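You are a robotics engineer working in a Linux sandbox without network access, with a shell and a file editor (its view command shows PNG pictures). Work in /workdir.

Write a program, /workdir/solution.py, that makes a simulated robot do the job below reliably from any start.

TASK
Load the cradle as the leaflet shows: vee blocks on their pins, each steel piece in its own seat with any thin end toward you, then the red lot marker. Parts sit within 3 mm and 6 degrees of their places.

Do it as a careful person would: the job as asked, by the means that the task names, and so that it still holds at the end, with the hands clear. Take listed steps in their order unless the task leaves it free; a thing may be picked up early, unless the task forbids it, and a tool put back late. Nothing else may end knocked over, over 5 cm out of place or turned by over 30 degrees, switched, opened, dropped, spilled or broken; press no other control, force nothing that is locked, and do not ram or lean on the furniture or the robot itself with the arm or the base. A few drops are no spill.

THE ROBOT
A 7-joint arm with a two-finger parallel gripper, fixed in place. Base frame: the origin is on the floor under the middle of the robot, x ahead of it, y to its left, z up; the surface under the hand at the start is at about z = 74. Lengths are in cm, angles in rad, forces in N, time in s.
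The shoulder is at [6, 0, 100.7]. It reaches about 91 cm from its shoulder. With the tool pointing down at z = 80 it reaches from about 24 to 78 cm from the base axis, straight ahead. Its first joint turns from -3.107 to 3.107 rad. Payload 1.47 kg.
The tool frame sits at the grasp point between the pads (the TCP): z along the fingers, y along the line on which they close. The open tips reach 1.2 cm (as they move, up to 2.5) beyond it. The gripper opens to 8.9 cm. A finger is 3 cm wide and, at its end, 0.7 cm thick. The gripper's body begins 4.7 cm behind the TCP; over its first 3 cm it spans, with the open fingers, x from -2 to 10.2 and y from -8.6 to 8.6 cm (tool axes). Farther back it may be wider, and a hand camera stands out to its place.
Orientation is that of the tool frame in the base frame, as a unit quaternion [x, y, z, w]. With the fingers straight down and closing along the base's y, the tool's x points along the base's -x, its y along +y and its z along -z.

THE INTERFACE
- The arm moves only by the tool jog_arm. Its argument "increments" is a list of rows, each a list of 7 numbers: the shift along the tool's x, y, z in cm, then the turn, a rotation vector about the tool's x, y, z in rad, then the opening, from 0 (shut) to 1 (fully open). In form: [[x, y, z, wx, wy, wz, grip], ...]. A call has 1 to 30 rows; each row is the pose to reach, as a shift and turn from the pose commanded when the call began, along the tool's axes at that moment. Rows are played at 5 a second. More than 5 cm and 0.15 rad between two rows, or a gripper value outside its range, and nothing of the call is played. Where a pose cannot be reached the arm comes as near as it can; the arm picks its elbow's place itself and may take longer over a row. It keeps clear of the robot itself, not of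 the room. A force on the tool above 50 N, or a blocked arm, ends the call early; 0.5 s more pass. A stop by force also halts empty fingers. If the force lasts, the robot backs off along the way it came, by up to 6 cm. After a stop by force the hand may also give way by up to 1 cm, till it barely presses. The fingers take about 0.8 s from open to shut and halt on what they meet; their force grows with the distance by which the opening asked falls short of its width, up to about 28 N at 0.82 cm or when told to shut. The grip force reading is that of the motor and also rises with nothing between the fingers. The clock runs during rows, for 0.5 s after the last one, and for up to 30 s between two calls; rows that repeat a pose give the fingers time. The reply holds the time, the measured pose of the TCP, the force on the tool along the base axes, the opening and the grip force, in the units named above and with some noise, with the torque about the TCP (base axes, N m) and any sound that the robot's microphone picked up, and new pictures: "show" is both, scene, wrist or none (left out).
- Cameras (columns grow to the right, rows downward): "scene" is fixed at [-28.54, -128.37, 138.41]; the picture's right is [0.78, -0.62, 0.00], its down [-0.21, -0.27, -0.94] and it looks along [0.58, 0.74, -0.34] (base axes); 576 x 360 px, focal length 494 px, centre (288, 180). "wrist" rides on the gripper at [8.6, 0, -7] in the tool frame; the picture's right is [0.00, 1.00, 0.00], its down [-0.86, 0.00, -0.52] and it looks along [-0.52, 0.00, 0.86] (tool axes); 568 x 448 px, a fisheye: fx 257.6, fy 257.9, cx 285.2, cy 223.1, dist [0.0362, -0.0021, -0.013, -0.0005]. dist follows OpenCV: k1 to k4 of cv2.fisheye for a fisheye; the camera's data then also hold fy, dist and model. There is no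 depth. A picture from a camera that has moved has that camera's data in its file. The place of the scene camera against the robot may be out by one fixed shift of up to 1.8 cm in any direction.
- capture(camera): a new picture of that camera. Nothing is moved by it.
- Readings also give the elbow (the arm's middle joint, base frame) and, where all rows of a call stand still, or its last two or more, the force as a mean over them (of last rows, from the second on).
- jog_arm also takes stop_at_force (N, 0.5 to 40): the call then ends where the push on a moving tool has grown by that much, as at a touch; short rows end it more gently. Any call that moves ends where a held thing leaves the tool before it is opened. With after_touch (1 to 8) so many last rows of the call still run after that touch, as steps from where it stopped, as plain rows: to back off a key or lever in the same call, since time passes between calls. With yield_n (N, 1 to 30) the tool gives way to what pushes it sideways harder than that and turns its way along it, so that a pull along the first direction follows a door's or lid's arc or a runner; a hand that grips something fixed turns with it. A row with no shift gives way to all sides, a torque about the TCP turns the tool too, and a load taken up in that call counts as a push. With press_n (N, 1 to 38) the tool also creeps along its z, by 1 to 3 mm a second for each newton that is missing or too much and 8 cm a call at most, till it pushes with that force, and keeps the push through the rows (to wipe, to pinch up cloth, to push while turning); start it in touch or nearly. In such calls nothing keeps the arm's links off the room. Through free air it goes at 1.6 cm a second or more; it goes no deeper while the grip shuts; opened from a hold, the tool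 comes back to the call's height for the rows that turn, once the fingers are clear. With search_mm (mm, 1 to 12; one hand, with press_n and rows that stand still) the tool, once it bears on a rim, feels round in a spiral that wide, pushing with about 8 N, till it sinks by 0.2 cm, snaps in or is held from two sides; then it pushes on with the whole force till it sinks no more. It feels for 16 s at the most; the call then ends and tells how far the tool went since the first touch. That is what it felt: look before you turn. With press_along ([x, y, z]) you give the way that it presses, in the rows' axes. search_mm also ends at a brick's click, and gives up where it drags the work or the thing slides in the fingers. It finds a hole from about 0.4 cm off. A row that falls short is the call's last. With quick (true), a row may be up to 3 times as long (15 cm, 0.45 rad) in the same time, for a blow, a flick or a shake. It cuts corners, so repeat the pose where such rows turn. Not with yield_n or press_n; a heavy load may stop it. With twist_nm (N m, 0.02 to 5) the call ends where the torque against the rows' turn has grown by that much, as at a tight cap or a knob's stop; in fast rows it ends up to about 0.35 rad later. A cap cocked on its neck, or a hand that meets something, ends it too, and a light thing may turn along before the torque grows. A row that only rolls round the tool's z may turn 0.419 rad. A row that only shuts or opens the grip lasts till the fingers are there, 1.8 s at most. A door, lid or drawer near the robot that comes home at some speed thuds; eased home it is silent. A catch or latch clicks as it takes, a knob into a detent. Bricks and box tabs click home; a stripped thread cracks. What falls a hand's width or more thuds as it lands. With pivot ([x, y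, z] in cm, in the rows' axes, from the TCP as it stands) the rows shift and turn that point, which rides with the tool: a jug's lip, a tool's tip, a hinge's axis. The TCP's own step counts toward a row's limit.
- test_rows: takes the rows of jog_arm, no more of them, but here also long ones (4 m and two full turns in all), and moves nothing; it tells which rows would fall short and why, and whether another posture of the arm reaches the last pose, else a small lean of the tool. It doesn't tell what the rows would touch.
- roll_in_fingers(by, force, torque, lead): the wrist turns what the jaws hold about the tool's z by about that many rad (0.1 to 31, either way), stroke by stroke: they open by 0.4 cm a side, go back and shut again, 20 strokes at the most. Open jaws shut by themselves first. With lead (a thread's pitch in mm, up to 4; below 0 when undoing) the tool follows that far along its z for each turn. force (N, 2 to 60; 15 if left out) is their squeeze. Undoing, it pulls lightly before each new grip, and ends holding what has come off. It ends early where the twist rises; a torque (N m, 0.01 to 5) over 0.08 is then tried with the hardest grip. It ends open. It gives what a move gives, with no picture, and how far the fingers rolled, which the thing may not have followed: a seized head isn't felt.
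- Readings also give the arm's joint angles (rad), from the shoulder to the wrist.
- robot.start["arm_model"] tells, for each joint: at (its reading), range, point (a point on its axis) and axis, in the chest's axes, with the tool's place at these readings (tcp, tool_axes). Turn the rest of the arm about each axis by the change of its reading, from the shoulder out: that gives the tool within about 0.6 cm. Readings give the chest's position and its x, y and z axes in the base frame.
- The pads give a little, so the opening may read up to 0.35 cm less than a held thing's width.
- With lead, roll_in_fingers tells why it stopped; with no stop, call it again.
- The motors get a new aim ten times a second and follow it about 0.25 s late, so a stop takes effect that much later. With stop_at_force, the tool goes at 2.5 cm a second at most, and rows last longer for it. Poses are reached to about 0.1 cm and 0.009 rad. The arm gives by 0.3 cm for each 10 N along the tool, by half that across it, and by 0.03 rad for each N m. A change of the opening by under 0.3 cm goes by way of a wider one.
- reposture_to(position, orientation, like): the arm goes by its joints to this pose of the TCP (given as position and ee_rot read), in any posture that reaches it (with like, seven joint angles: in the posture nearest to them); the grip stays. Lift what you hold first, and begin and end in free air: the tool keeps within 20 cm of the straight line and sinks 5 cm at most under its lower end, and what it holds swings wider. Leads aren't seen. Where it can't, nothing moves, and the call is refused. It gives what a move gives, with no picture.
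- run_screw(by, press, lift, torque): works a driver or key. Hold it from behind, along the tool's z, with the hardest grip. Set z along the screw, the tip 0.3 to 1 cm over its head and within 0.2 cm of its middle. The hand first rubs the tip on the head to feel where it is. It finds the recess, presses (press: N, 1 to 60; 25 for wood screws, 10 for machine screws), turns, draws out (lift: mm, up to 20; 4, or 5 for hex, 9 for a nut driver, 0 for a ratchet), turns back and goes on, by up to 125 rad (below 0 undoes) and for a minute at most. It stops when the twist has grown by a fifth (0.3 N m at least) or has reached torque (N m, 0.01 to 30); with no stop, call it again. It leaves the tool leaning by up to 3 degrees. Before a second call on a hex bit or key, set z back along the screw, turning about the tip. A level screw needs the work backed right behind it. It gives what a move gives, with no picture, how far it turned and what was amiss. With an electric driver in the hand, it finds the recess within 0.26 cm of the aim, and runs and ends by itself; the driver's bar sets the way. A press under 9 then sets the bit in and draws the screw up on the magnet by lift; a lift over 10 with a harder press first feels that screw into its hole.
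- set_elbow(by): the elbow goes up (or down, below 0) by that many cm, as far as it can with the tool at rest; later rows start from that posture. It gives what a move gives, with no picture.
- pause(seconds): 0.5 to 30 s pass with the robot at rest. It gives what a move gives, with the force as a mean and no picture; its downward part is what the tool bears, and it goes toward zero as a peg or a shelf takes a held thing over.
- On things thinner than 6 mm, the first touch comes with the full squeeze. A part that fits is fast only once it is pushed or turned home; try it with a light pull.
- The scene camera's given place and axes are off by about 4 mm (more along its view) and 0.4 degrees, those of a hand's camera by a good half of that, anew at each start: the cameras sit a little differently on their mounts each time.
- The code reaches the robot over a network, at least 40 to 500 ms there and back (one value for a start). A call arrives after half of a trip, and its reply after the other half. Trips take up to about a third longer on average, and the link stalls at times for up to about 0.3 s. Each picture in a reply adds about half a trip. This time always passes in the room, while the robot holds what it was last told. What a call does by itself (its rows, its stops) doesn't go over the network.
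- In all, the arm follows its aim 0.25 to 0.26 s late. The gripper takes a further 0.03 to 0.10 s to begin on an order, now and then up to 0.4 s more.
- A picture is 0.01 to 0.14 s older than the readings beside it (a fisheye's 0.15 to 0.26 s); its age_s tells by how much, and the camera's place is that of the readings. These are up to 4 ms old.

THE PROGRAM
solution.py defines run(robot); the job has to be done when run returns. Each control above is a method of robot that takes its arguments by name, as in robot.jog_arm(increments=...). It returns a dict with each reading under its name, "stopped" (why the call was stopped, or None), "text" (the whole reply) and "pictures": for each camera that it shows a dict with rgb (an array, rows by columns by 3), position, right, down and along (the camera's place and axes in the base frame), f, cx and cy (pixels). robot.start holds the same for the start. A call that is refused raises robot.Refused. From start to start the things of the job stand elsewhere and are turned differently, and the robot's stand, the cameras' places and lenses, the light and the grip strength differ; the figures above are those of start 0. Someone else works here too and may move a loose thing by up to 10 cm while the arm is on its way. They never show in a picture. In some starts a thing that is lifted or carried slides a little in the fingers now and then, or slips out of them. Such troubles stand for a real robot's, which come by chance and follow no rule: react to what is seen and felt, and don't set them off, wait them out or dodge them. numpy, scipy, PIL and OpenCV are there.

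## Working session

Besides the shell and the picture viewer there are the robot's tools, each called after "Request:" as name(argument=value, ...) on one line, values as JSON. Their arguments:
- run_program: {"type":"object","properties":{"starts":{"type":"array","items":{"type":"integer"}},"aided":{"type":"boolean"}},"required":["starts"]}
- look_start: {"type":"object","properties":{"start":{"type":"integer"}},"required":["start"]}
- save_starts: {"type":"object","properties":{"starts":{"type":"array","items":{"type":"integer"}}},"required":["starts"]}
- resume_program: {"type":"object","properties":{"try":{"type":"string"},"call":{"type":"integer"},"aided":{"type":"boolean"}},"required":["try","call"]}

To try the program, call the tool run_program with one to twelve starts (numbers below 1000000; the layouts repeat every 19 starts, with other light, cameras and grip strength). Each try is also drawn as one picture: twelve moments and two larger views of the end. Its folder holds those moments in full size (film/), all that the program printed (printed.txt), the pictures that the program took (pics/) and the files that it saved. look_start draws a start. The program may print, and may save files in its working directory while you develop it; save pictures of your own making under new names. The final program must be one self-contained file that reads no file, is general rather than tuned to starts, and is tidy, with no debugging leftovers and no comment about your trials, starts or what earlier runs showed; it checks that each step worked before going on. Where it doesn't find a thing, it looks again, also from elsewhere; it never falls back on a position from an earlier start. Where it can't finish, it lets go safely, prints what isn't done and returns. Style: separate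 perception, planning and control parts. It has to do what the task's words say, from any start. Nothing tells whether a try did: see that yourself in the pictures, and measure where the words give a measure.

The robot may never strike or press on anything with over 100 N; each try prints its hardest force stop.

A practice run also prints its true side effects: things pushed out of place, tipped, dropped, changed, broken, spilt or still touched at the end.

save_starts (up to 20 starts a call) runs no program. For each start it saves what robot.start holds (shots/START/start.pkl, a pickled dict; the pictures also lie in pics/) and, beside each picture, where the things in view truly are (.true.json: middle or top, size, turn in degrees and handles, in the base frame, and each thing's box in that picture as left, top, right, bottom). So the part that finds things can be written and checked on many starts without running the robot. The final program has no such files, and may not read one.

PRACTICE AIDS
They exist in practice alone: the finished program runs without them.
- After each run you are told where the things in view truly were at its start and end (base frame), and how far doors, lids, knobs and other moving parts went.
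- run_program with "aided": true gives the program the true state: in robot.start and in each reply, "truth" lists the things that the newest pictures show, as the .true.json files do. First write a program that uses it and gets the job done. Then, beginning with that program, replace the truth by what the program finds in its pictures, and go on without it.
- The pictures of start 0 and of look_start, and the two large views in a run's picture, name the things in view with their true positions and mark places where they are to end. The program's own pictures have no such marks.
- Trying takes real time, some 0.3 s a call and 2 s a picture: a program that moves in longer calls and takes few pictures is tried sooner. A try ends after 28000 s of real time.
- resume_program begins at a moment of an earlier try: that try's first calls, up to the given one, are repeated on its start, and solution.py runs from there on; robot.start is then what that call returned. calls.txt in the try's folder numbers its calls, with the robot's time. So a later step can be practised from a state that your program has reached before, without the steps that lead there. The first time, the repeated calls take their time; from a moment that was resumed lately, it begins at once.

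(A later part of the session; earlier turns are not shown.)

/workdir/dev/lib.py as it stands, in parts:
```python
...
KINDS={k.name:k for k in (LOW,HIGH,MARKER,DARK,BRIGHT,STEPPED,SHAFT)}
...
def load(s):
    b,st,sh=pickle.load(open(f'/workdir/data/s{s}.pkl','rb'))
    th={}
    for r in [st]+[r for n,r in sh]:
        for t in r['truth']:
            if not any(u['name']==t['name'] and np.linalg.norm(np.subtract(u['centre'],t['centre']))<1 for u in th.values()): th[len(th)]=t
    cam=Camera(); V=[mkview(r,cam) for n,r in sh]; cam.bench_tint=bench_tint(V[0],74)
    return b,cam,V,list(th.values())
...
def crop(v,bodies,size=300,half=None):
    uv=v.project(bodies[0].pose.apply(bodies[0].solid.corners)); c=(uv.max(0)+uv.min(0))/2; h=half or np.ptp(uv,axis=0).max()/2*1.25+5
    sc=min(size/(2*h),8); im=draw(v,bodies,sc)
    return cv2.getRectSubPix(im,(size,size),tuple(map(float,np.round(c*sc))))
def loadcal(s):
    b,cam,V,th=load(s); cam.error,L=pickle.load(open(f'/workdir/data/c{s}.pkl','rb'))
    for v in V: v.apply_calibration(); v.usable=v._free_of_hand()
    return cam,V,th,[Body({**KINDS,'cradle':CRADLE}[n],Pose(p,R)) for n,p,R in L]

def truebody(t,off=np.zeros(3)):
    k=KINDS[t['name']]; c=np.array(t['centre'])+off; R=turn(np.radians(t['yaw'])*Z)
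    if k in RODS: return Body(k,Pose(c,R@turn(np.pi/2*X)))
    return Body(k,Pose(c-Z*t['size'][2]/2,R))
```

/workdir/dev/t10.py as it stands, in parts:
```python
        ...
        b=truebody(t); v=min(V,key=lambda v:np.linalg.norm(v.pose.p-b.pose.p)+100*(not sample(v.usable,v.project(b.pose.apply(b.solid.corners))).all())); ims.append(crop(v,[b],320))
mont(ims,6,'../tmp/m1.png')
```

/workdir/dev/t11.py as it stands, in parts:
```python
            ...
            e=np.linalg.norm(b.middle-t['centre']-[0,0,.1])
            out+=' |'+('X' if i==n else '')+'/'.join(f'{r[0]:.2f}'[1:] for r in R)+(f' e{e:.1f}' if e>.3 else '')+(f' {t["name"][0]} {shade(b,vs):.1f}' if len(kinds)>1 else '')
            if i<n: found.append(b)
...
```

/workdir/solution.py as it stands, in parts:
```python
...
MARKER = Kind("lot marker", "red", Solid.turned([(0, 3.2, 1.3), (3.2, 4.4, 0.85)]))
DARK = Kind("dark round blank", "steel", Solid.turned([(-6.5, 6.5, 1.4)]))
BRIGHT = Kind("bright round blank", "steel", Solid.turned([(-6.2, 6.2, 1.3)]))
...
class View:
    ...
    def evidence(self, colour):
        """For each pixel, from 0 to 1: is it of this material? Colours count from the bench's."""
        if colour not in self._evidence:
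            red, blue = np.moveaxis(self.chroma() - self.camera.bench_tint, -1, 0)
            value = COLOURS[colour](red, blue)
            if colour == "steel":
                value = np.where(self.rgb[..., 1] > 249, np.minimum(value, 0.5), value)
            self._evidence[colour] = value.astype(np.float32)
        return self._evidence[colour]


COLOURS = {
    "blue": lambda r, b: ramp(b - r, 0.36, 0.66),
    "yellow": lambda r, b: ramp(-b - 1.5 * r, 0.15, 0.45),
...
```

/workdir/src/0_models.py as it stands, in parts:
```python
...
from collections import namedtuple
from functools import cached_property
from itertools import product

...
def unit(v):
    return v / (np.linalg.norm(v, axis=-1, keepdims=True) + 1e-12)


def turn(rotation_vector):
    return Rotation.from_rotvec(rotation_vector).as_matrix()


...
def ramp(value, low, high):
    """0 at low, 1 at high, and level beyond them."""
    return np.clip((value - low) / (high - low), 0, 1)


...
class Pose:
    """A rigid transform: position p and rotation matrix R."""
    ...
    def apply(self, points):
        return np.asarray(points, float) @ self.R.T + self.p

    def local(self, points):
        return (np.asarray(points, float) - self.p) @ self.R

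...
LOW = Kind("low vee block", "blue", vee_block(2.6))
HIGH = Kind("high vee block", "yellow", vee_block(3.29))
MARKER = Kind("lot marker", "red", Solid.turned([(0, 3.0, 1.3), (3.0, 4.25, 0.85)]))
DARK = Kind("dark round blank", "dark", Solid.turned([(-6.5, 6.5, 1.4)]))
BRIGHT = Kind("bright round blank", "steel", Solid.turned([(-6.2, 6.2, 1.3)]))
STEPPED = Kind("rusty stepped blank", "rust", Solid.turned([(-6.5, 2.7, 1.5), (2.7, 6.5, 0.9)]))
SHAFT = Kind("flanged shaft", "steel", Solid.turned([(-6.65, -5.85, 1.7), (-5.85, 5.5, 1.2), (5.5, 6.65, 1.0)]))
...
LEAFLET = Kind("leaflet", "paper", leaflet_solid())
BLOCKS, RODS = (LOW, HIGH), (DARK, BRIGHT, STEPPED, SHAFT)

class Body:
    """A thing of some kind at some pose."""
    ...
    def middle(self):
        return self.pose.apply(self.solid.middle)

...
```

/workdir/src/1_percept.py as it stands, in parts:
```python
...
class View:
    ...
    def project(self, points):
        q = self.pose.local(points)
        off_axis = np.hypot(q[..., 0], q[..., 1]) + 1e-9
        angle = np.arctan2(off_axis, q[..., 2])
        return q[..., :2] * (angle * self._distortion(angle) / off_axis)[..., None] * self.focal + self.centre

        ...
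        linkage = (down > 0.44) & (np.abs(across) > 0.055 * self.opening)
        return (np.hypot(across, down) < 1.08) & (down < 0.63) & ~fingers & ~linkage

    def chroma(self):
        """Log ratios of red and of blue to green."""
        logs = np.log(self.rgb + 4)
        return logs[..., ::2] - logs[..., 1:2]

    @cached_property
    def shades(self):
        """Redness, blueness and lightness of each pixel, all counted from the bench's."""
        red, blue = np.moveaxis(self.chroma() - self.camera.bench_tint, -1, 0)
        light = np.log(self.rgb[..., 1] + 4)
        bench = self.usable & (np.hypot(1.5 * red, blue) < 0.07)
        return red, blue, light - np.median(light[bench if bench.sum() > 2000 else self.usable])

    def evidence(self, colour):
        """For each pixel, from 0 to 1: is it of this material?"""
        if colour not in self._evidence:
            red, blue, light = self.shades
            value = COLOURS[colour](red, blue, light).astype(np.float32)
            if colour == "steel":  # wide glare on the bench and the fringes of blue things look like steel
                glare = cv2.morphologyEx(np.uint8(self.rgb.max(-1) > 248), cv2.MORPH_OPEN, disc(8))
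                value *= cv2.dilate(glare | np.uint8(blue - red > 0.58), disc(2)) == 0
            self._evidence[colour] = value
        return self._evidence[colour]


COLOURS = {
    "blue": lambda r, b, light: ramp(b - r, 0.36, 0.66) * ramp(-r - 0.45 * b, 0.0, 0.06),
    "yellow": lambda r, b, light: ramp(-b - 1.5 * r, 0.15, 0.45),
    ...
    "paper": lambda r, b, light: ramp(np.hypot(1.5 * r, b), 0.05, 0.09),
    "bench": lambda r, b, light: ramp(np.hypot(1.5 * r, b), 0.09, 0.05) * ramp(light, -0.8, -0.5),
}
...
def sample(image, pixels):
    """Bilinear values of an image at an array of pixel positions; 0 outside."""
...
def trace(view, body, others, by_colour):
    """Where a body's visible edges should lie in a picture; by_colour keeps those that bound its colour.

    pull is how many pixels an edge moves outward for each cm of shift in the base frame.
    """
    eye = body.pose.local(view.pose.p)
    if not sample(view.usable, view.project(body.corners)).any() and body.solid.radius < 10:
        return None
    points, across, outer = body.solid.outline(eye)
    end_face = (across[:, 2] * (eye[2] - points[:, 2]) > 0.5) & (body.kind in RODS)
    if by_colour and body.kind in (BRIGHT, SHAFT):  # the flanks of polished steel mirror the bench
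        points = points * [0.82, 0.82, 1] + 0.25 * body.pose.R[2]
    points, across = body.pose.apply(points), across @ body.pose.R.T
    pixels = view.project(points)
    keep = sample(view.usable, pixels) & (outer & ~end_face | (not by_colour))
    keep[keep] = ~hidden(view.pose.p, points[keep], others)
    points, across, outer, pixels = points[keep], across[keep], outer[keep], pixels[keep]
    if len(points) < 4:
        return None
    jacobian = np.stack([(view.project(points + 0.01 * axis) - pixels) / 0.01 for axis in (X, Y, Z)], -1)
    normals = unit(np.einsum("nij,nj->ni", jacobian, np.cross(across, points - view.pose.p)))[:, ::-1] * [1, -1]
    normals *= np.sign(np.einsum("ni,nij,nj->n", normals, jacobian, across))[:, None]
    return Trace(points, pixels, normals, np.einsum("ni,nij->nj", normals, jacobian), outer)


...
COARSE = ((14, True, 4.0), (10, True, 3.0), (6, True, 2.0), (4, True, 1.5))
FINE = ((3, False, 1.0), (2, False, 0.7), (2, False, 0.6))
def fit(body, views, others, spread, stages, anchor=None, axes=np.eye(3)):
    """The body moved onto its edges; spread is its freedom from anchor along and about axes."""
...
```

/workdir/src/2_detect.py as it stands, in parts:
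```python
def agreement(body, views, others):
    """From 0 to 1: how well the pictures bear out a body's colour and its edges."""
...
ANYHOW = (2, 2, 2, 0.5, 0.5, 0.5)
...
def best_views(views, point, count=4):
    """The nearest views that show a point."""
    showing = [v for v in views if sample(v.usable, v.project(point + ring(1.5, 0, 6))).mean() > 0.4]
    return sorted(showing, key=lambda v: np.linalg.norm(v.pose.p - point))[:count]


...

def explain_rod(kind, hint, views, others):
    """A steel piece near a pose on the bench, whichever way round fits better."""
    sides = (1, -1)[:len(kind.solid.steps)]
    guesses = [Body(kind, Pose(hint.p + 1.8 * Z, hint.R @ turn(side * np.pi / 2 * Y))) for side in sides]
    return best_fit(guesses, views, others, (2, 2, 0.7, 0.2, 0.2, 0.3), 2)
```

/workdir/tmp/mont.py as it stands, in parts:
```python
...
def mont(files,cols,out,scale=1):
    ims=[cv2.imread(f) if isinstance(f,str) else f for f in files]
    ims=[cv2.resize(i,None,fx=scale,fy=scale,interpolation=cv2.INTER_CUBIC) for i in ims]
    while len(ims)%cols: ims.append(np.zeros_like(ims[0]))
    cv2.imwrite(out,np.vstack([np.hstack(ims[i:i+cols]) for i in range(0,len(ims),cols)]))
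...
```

View /workdir/tmp/m1.png

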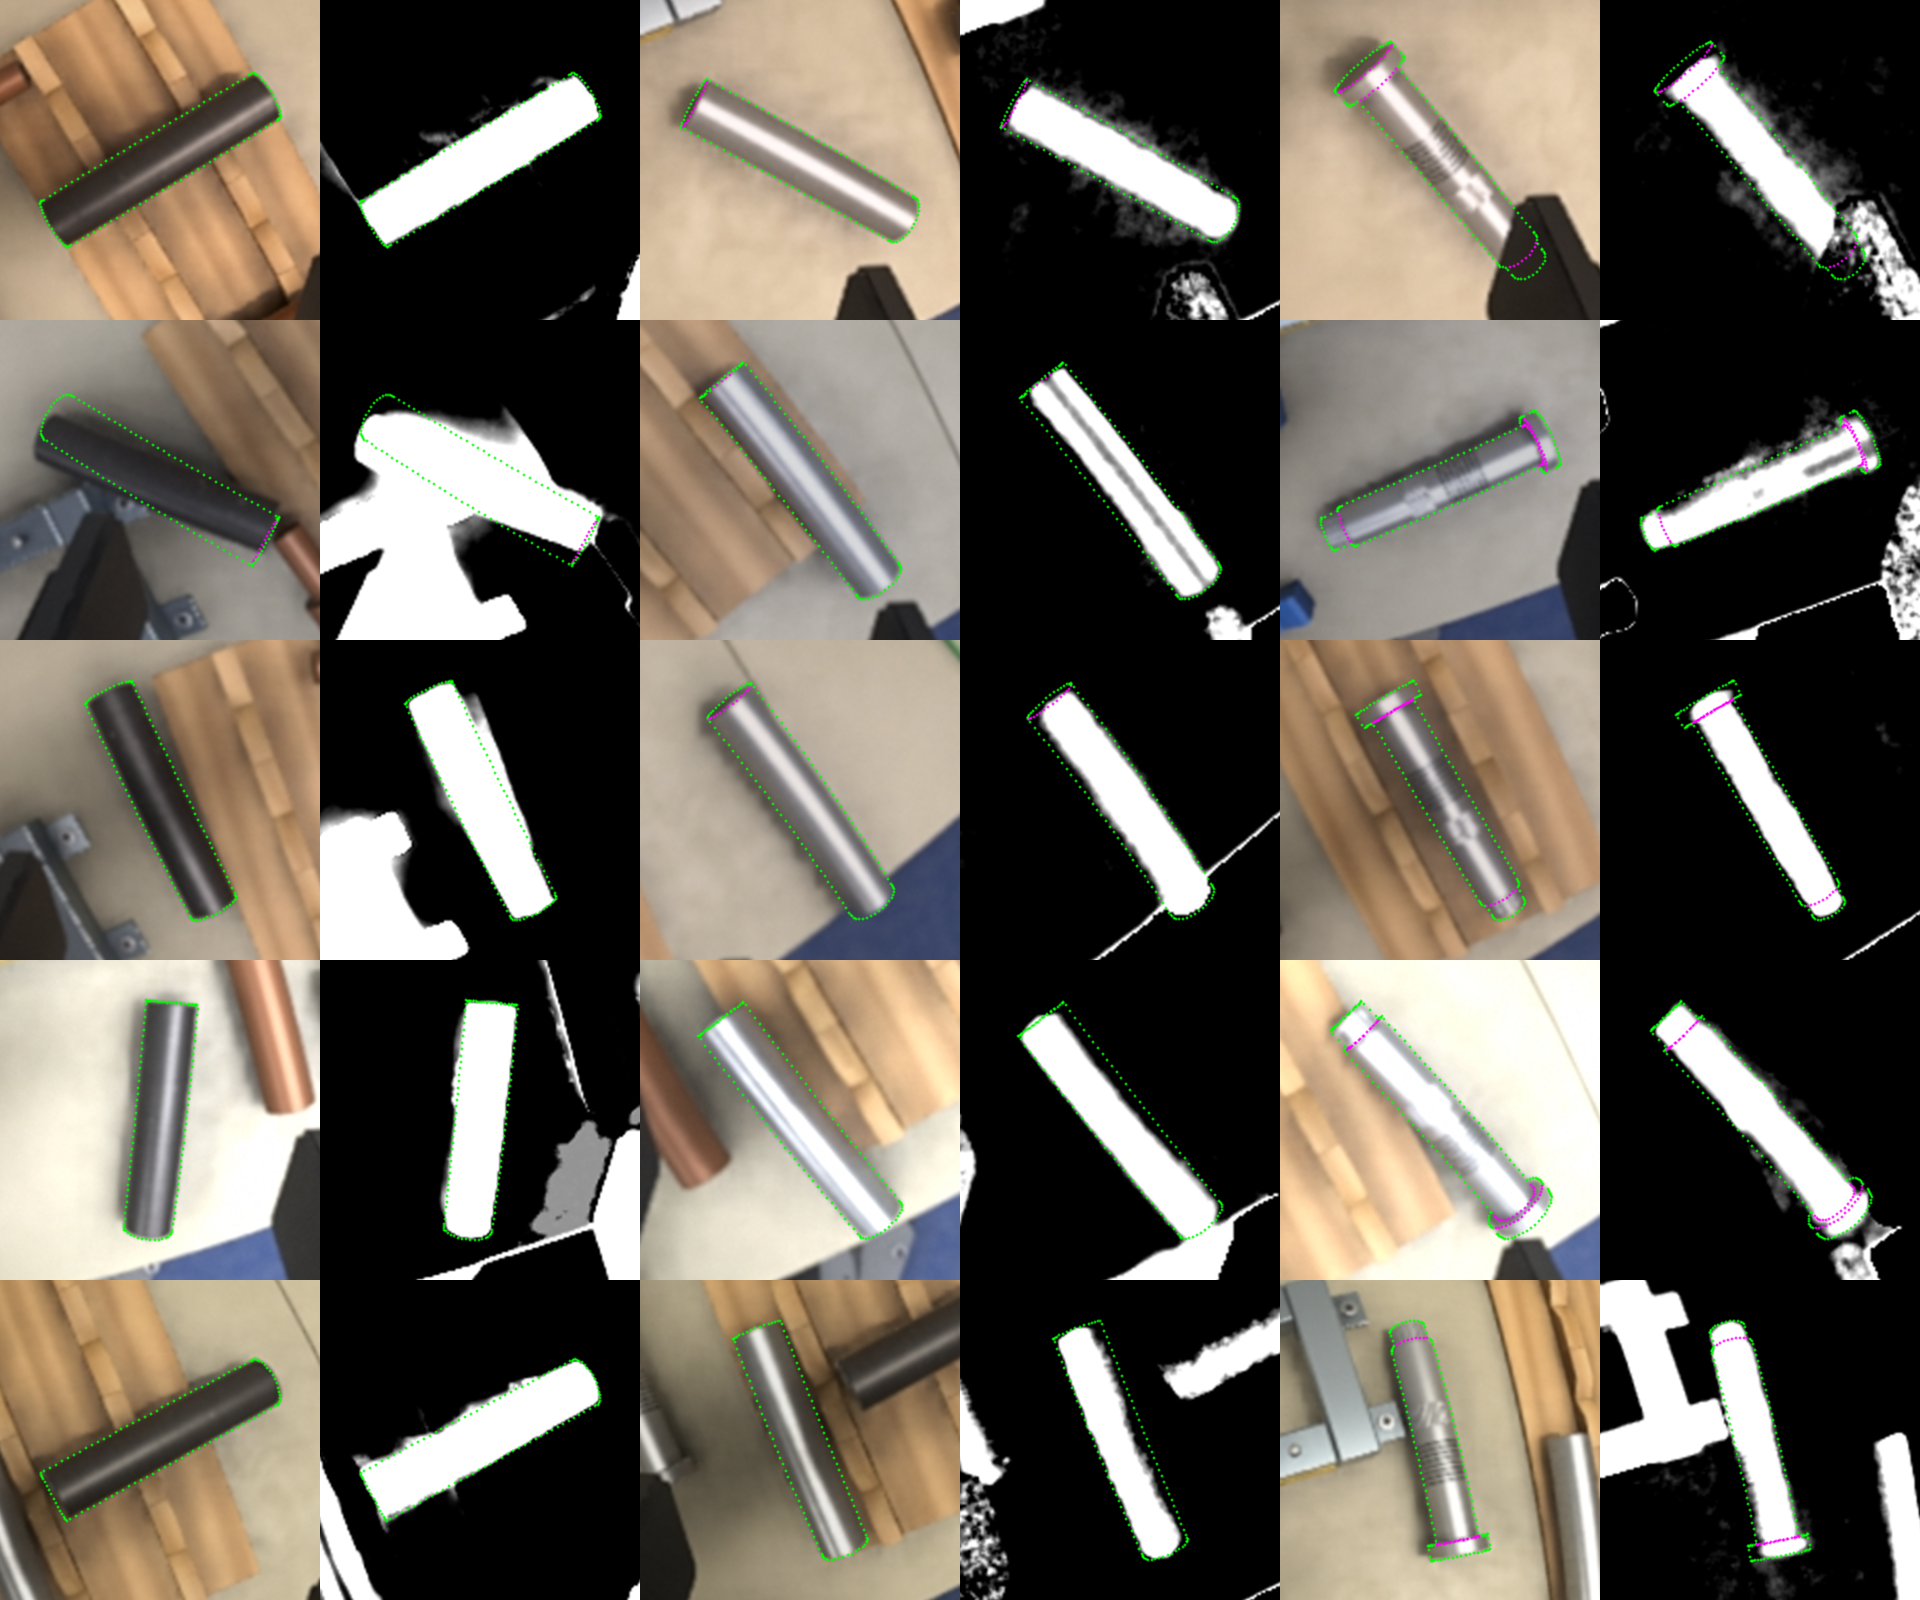

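```bash
cd /workdir && python - <<'E'
import re
p='src/1_percept.py'; s=open(p).read()
s=re.sub(r'    "dark": lambda.*\n','',s)
s=s.replace("lambda r, b, light:","lambda r, b:").replace(" * ramp(light, -0.8, -0.5)","")
a=s.index("    @cached_property"); b=s.index("    def evidence(self")
s=s[:a]+s[b:]
s=s.replace("red, blue, light = self.shades","red, blue = np.moveaxis(self.chroma() - self.camera.bench_tint, -1, 0)").replace("(red, blue, light)","(red, blue)")
s=s.replace("body.kind in (BRIGHT, SHAFT)","body.kind in POLISHED")
open(p,'w').write(s)
p='src/0_models.py'; s=open(p).read()
s=s.replace("from functools import cached_property\n","")
s=s.replace('"dark round blank", "dark"','"dark round blank", "steel"')
s=s.replace("BLOCKS, RODS = (LOW, HIGH), (DARK, BRIGHT, STEPPED, SHAFT)","BLOCKS, POLISHED = (LOW, HIGH), (DARK, BRIGHT, SHAFT)\nRODS = POLISHED + (STEPPED,)")
open(p,'w').write(s)
p='src/2_detect.py'; s=open(p).read()
s=s.replace("def explain_rod",'''def finish(body, views):
    """A rod's lightness against what lies beside it, and how finely it is patterned along its middle."""
    lightness, pattern = [], []
    for view in views:
        eye = body.pose.local(view.pose.p)
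        facing = unit(eye * [1, 1, 0])
        offsets = [np.cos(a) * 1.2 * facing + np.sin(a) * 1.2 * np.cross(Z, facing) for a in np.linspace(-0.9, 0.9, 9)]
        offsets += [away * np.cross(Z, facing) for away in (-4, -3, 3, 4)]
        pixels = view.project(body.pose.apply(np.array(offsets)[:, None] + np.arange(-3, 3, 0.05)[:, None] * Z))
        if sample(view.usable, pixels[4]).mean() > 0.8:
            light = np.log(sample(view.rgb, pixels)[..., 1] + 4)
            lightness.append(np.median(light[:9]) - np.percentile(light[9:], 75))
            pattern.append(np.abs(cv2.blur(light[:9], (3, 1)) - cv2.blur(light[:9], (31, 1))).mean())
    return (np.median(lightness), np.median(pattern)) if lightness else None


def explain_rod''')
open(p,'w').write(s)
p='dev/lib.py'; s=open(p).read()
s=s.replace("for r in [st]+[r for n,r in sh]:","for r in [r for n,r in sh][::-1]+[st]:")
open(p,'w').write(s)
E
cd dev; cat > t12.py <<'E'
from lib import *
for s in map(int,sys.argv[1:]):
    cam,V,th,B=loadcal(s); cr=B[0]; out=f'{s:2}'
    for t in sorted(th,key=lambda t:t['name']):
        if KINDS.get(t['name']) in (DARK,BRIGHT,SHAFT):
            b=truebody(t); vs=best_views(V[:7],b.pose.p)
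            R=[explain_rod(k,Pose([*t['centre'][:2],74],turn(np.radians(t['yaw']+90)*Z)),vs,[cr]) for k in POLISHED]; a,f=R[POLISHED.index(b.kind)]
            fl=agreement(fit(Body(f.kind,f.pose@Pose(R=turn(np.pi*X))),vs,[cr],ANYHOW,COARSE[2:]+FINE),vs,[cr])
            out+=f" | {t['name'][0]} "+'/'.join(f'{r[0]:.2f}'[2:] for r in R)+(f'({fl:.2f})' if b.kind is SHAFT else '')+" e%.2f L%.2f P%.0f"%(np.linalg.norm(f.pose.p-t['centre']-[0,0,cr.pose.p[2]-74]),*np.multiply(finish(f,vs),[1,1000]))
    print(out)
E
export OMP_NUM_THREADS=1 OPENBLAS_NUM_THREADS=1; (python t12.py $(seq 0 9) > ../tmp/a.txt 2>&1 & python t12.py $(seq 10 18) > ../tmp/b.txt 2>&1; wait); cat ../tmp/a.txt ../tmp/b.txt
```

```text
 0 | b 52/76/53 e0.12 L-0.26 P4 | d 67/66/47 e0.08 L-0.92 P9 | f 59/58/74(0.57) e0.09 L-0.35 P27
 1 | b 50/70/49 e0.16 L-0.27 P5 | d 54/63/49 e0.16 L-0.99 P6 | f 52/59/77(0.55) e0.11 L-0.14 P40
 2 | b 66/79/56 e0.23 L-0.25 P5 | d 85/79/55 e0.21 L-0.95 P9 | f 54/60/74(0.56) e0.19 L-0.32 P34
 3 | b 57/79/54 e0.24 L-0.35 P5 | d 73/76/50 e0.21 L-0.85 P11 | f 57/68/77(0.56) e0.16 L-0.29 P35
 4 | b 59/70/53 e0.27 L-0.09 P7 | d 70/68/45 e0.04 L-0.81 P11 | f 59/63/68(0.56) e0.17 L-0.24 P25
 5 | b 63/83/56 e0.10 L0.11 P7 | d 81/75/50 e0.11 L-0.97 P10 | f 64/68/79(0.57) e0.07 L-0.26 P40
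 6 | b 59/67/59 e0.24 L-0.23 P4 | d 68/71/50 e0.14 L-0.99 P8 | f 55/54/66(0.56) e0.15 L-0.22 P31
 7 | b 60/77/59 e0.07 L-0.02 P4 | d 70/71/53 e0.10 L-0.89 P7 | f 48/50/56(0.47) e0.12 L-0.09 P16
 8 | b 58/67/49 e0.11 L-0.20 P6 | d 72/72/48 e0.08 L-1.01 P10 | f 59/64/79(0.58) e0.15 L0.07 P38
 9 | b 66/82/58 e0.09 L-0.27 P4 | d 65/72/56 e0.07 L-0.94 P8 | f 55/58/72(0.55) e0.15 L-0.19 P40
10 | b 52/71/55 e0.17 L-0.23 P7 | d 84/81/55 e0.11 L-0.98 P8 | f 62/63/76(0.56) e0.09 L0.01 P43
11 | b 57/70/57 e0.13 L-0.20 P6 | d 53/55/49 e1.04 L-0.98 P8 | f 59/57/71(0.54) e0.09 L-0.21 P39
12 | b 64/77/56 e0.04 L-0.36 P6 | d 86/81/56 e0.08 L-0.98 P12 | f 56/60/76(0.58) e0.10 L-0.28 P39
13 | b 60/78/58 e0.18 L-0.38 P5 | d 83/70/56 e0.14 L-0.98 P9 | f 60/55/71(0.56) e0.13 L-0.24 P33
14 | b 53/70/50 e0.07 L-0.37 P5 | d 76/73/50 e0.04 L-1.02 P9 | f 51/62/77(0.58) e0.03 L-0.11 P35
15 | b 48/71/53 e0.13 L-0.14 P7 | d 81/79/51 e0.09 L-0.86 P10 | f 57/62/80(0.57) e0.11 L-0.12 P39
16 | b 65/85/66 e0.21 L-0.39 P7 | d 80/73/49 e0.16 L-1.01 P9 | f 61/63/70(0.52) e0.12 L-0.33 P35
17 | b 65/85/59 e0.05 L-0.34 P6 | d 80/71/51 e0.12 L-0.96 P11 | f 66/64/75(0.59) e0.13 L-0.23 P37
18 | b 67/84/64 e0.18 L-0.42 P6 | d 81/80/54 e0.07 L-0.85 P10 | f 62/70/78(0.56) e0.15 L-0.32 P41
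```

```bash
cd /workdir/dev; cat > t13.py <<'E'
from lib import *
cam,V,th,B=loadcal(11); cr=B[0]
t=[t for t in th if t['name']==DARK.name][0]; print(t)
b=truebody(t); vs=best_views(V[:7],b.pose.p); print([V.index(v) for v in vs])
a,f=explain_rod(DARK,Pose([*t['centre'][:2],74],turn(np.radians(t['yaw']+90)*Z)),vs,[cr]); print(a,f.pose.p,f.pose.R[:,2])
ims=[crop(v,[f],400) for v in vs]
f=fit(f,vs,[cr],ANYHOW,((6,False,2.0),(5,False,1.5))+FINE); print(agreement(f,vs,[cr]),f.pose.p,f.pose.R[:,2])
mont(ims+[crop(v,[f],400) for v in vs],4,'../tmp/m1.png')
E
python t13.py
```

```text
{'name': 'dark round blank', 'centre': [47.1, -49.9, 76.6], 'size': [2.8, 13.0, 2.8], 'yaw': -178.0, 'tilt': 18, 'foot_top_z': [73.7, 79.5]}
[5, 4, 3, 0]
0.5307192292792058 [ 47.017 -49.9    75.572] [-0.001 -1.    -0.023]
0.5285507840098032 [ 47.043 -49.79   75.829] [-0.004 -0.999 -0.049]
```

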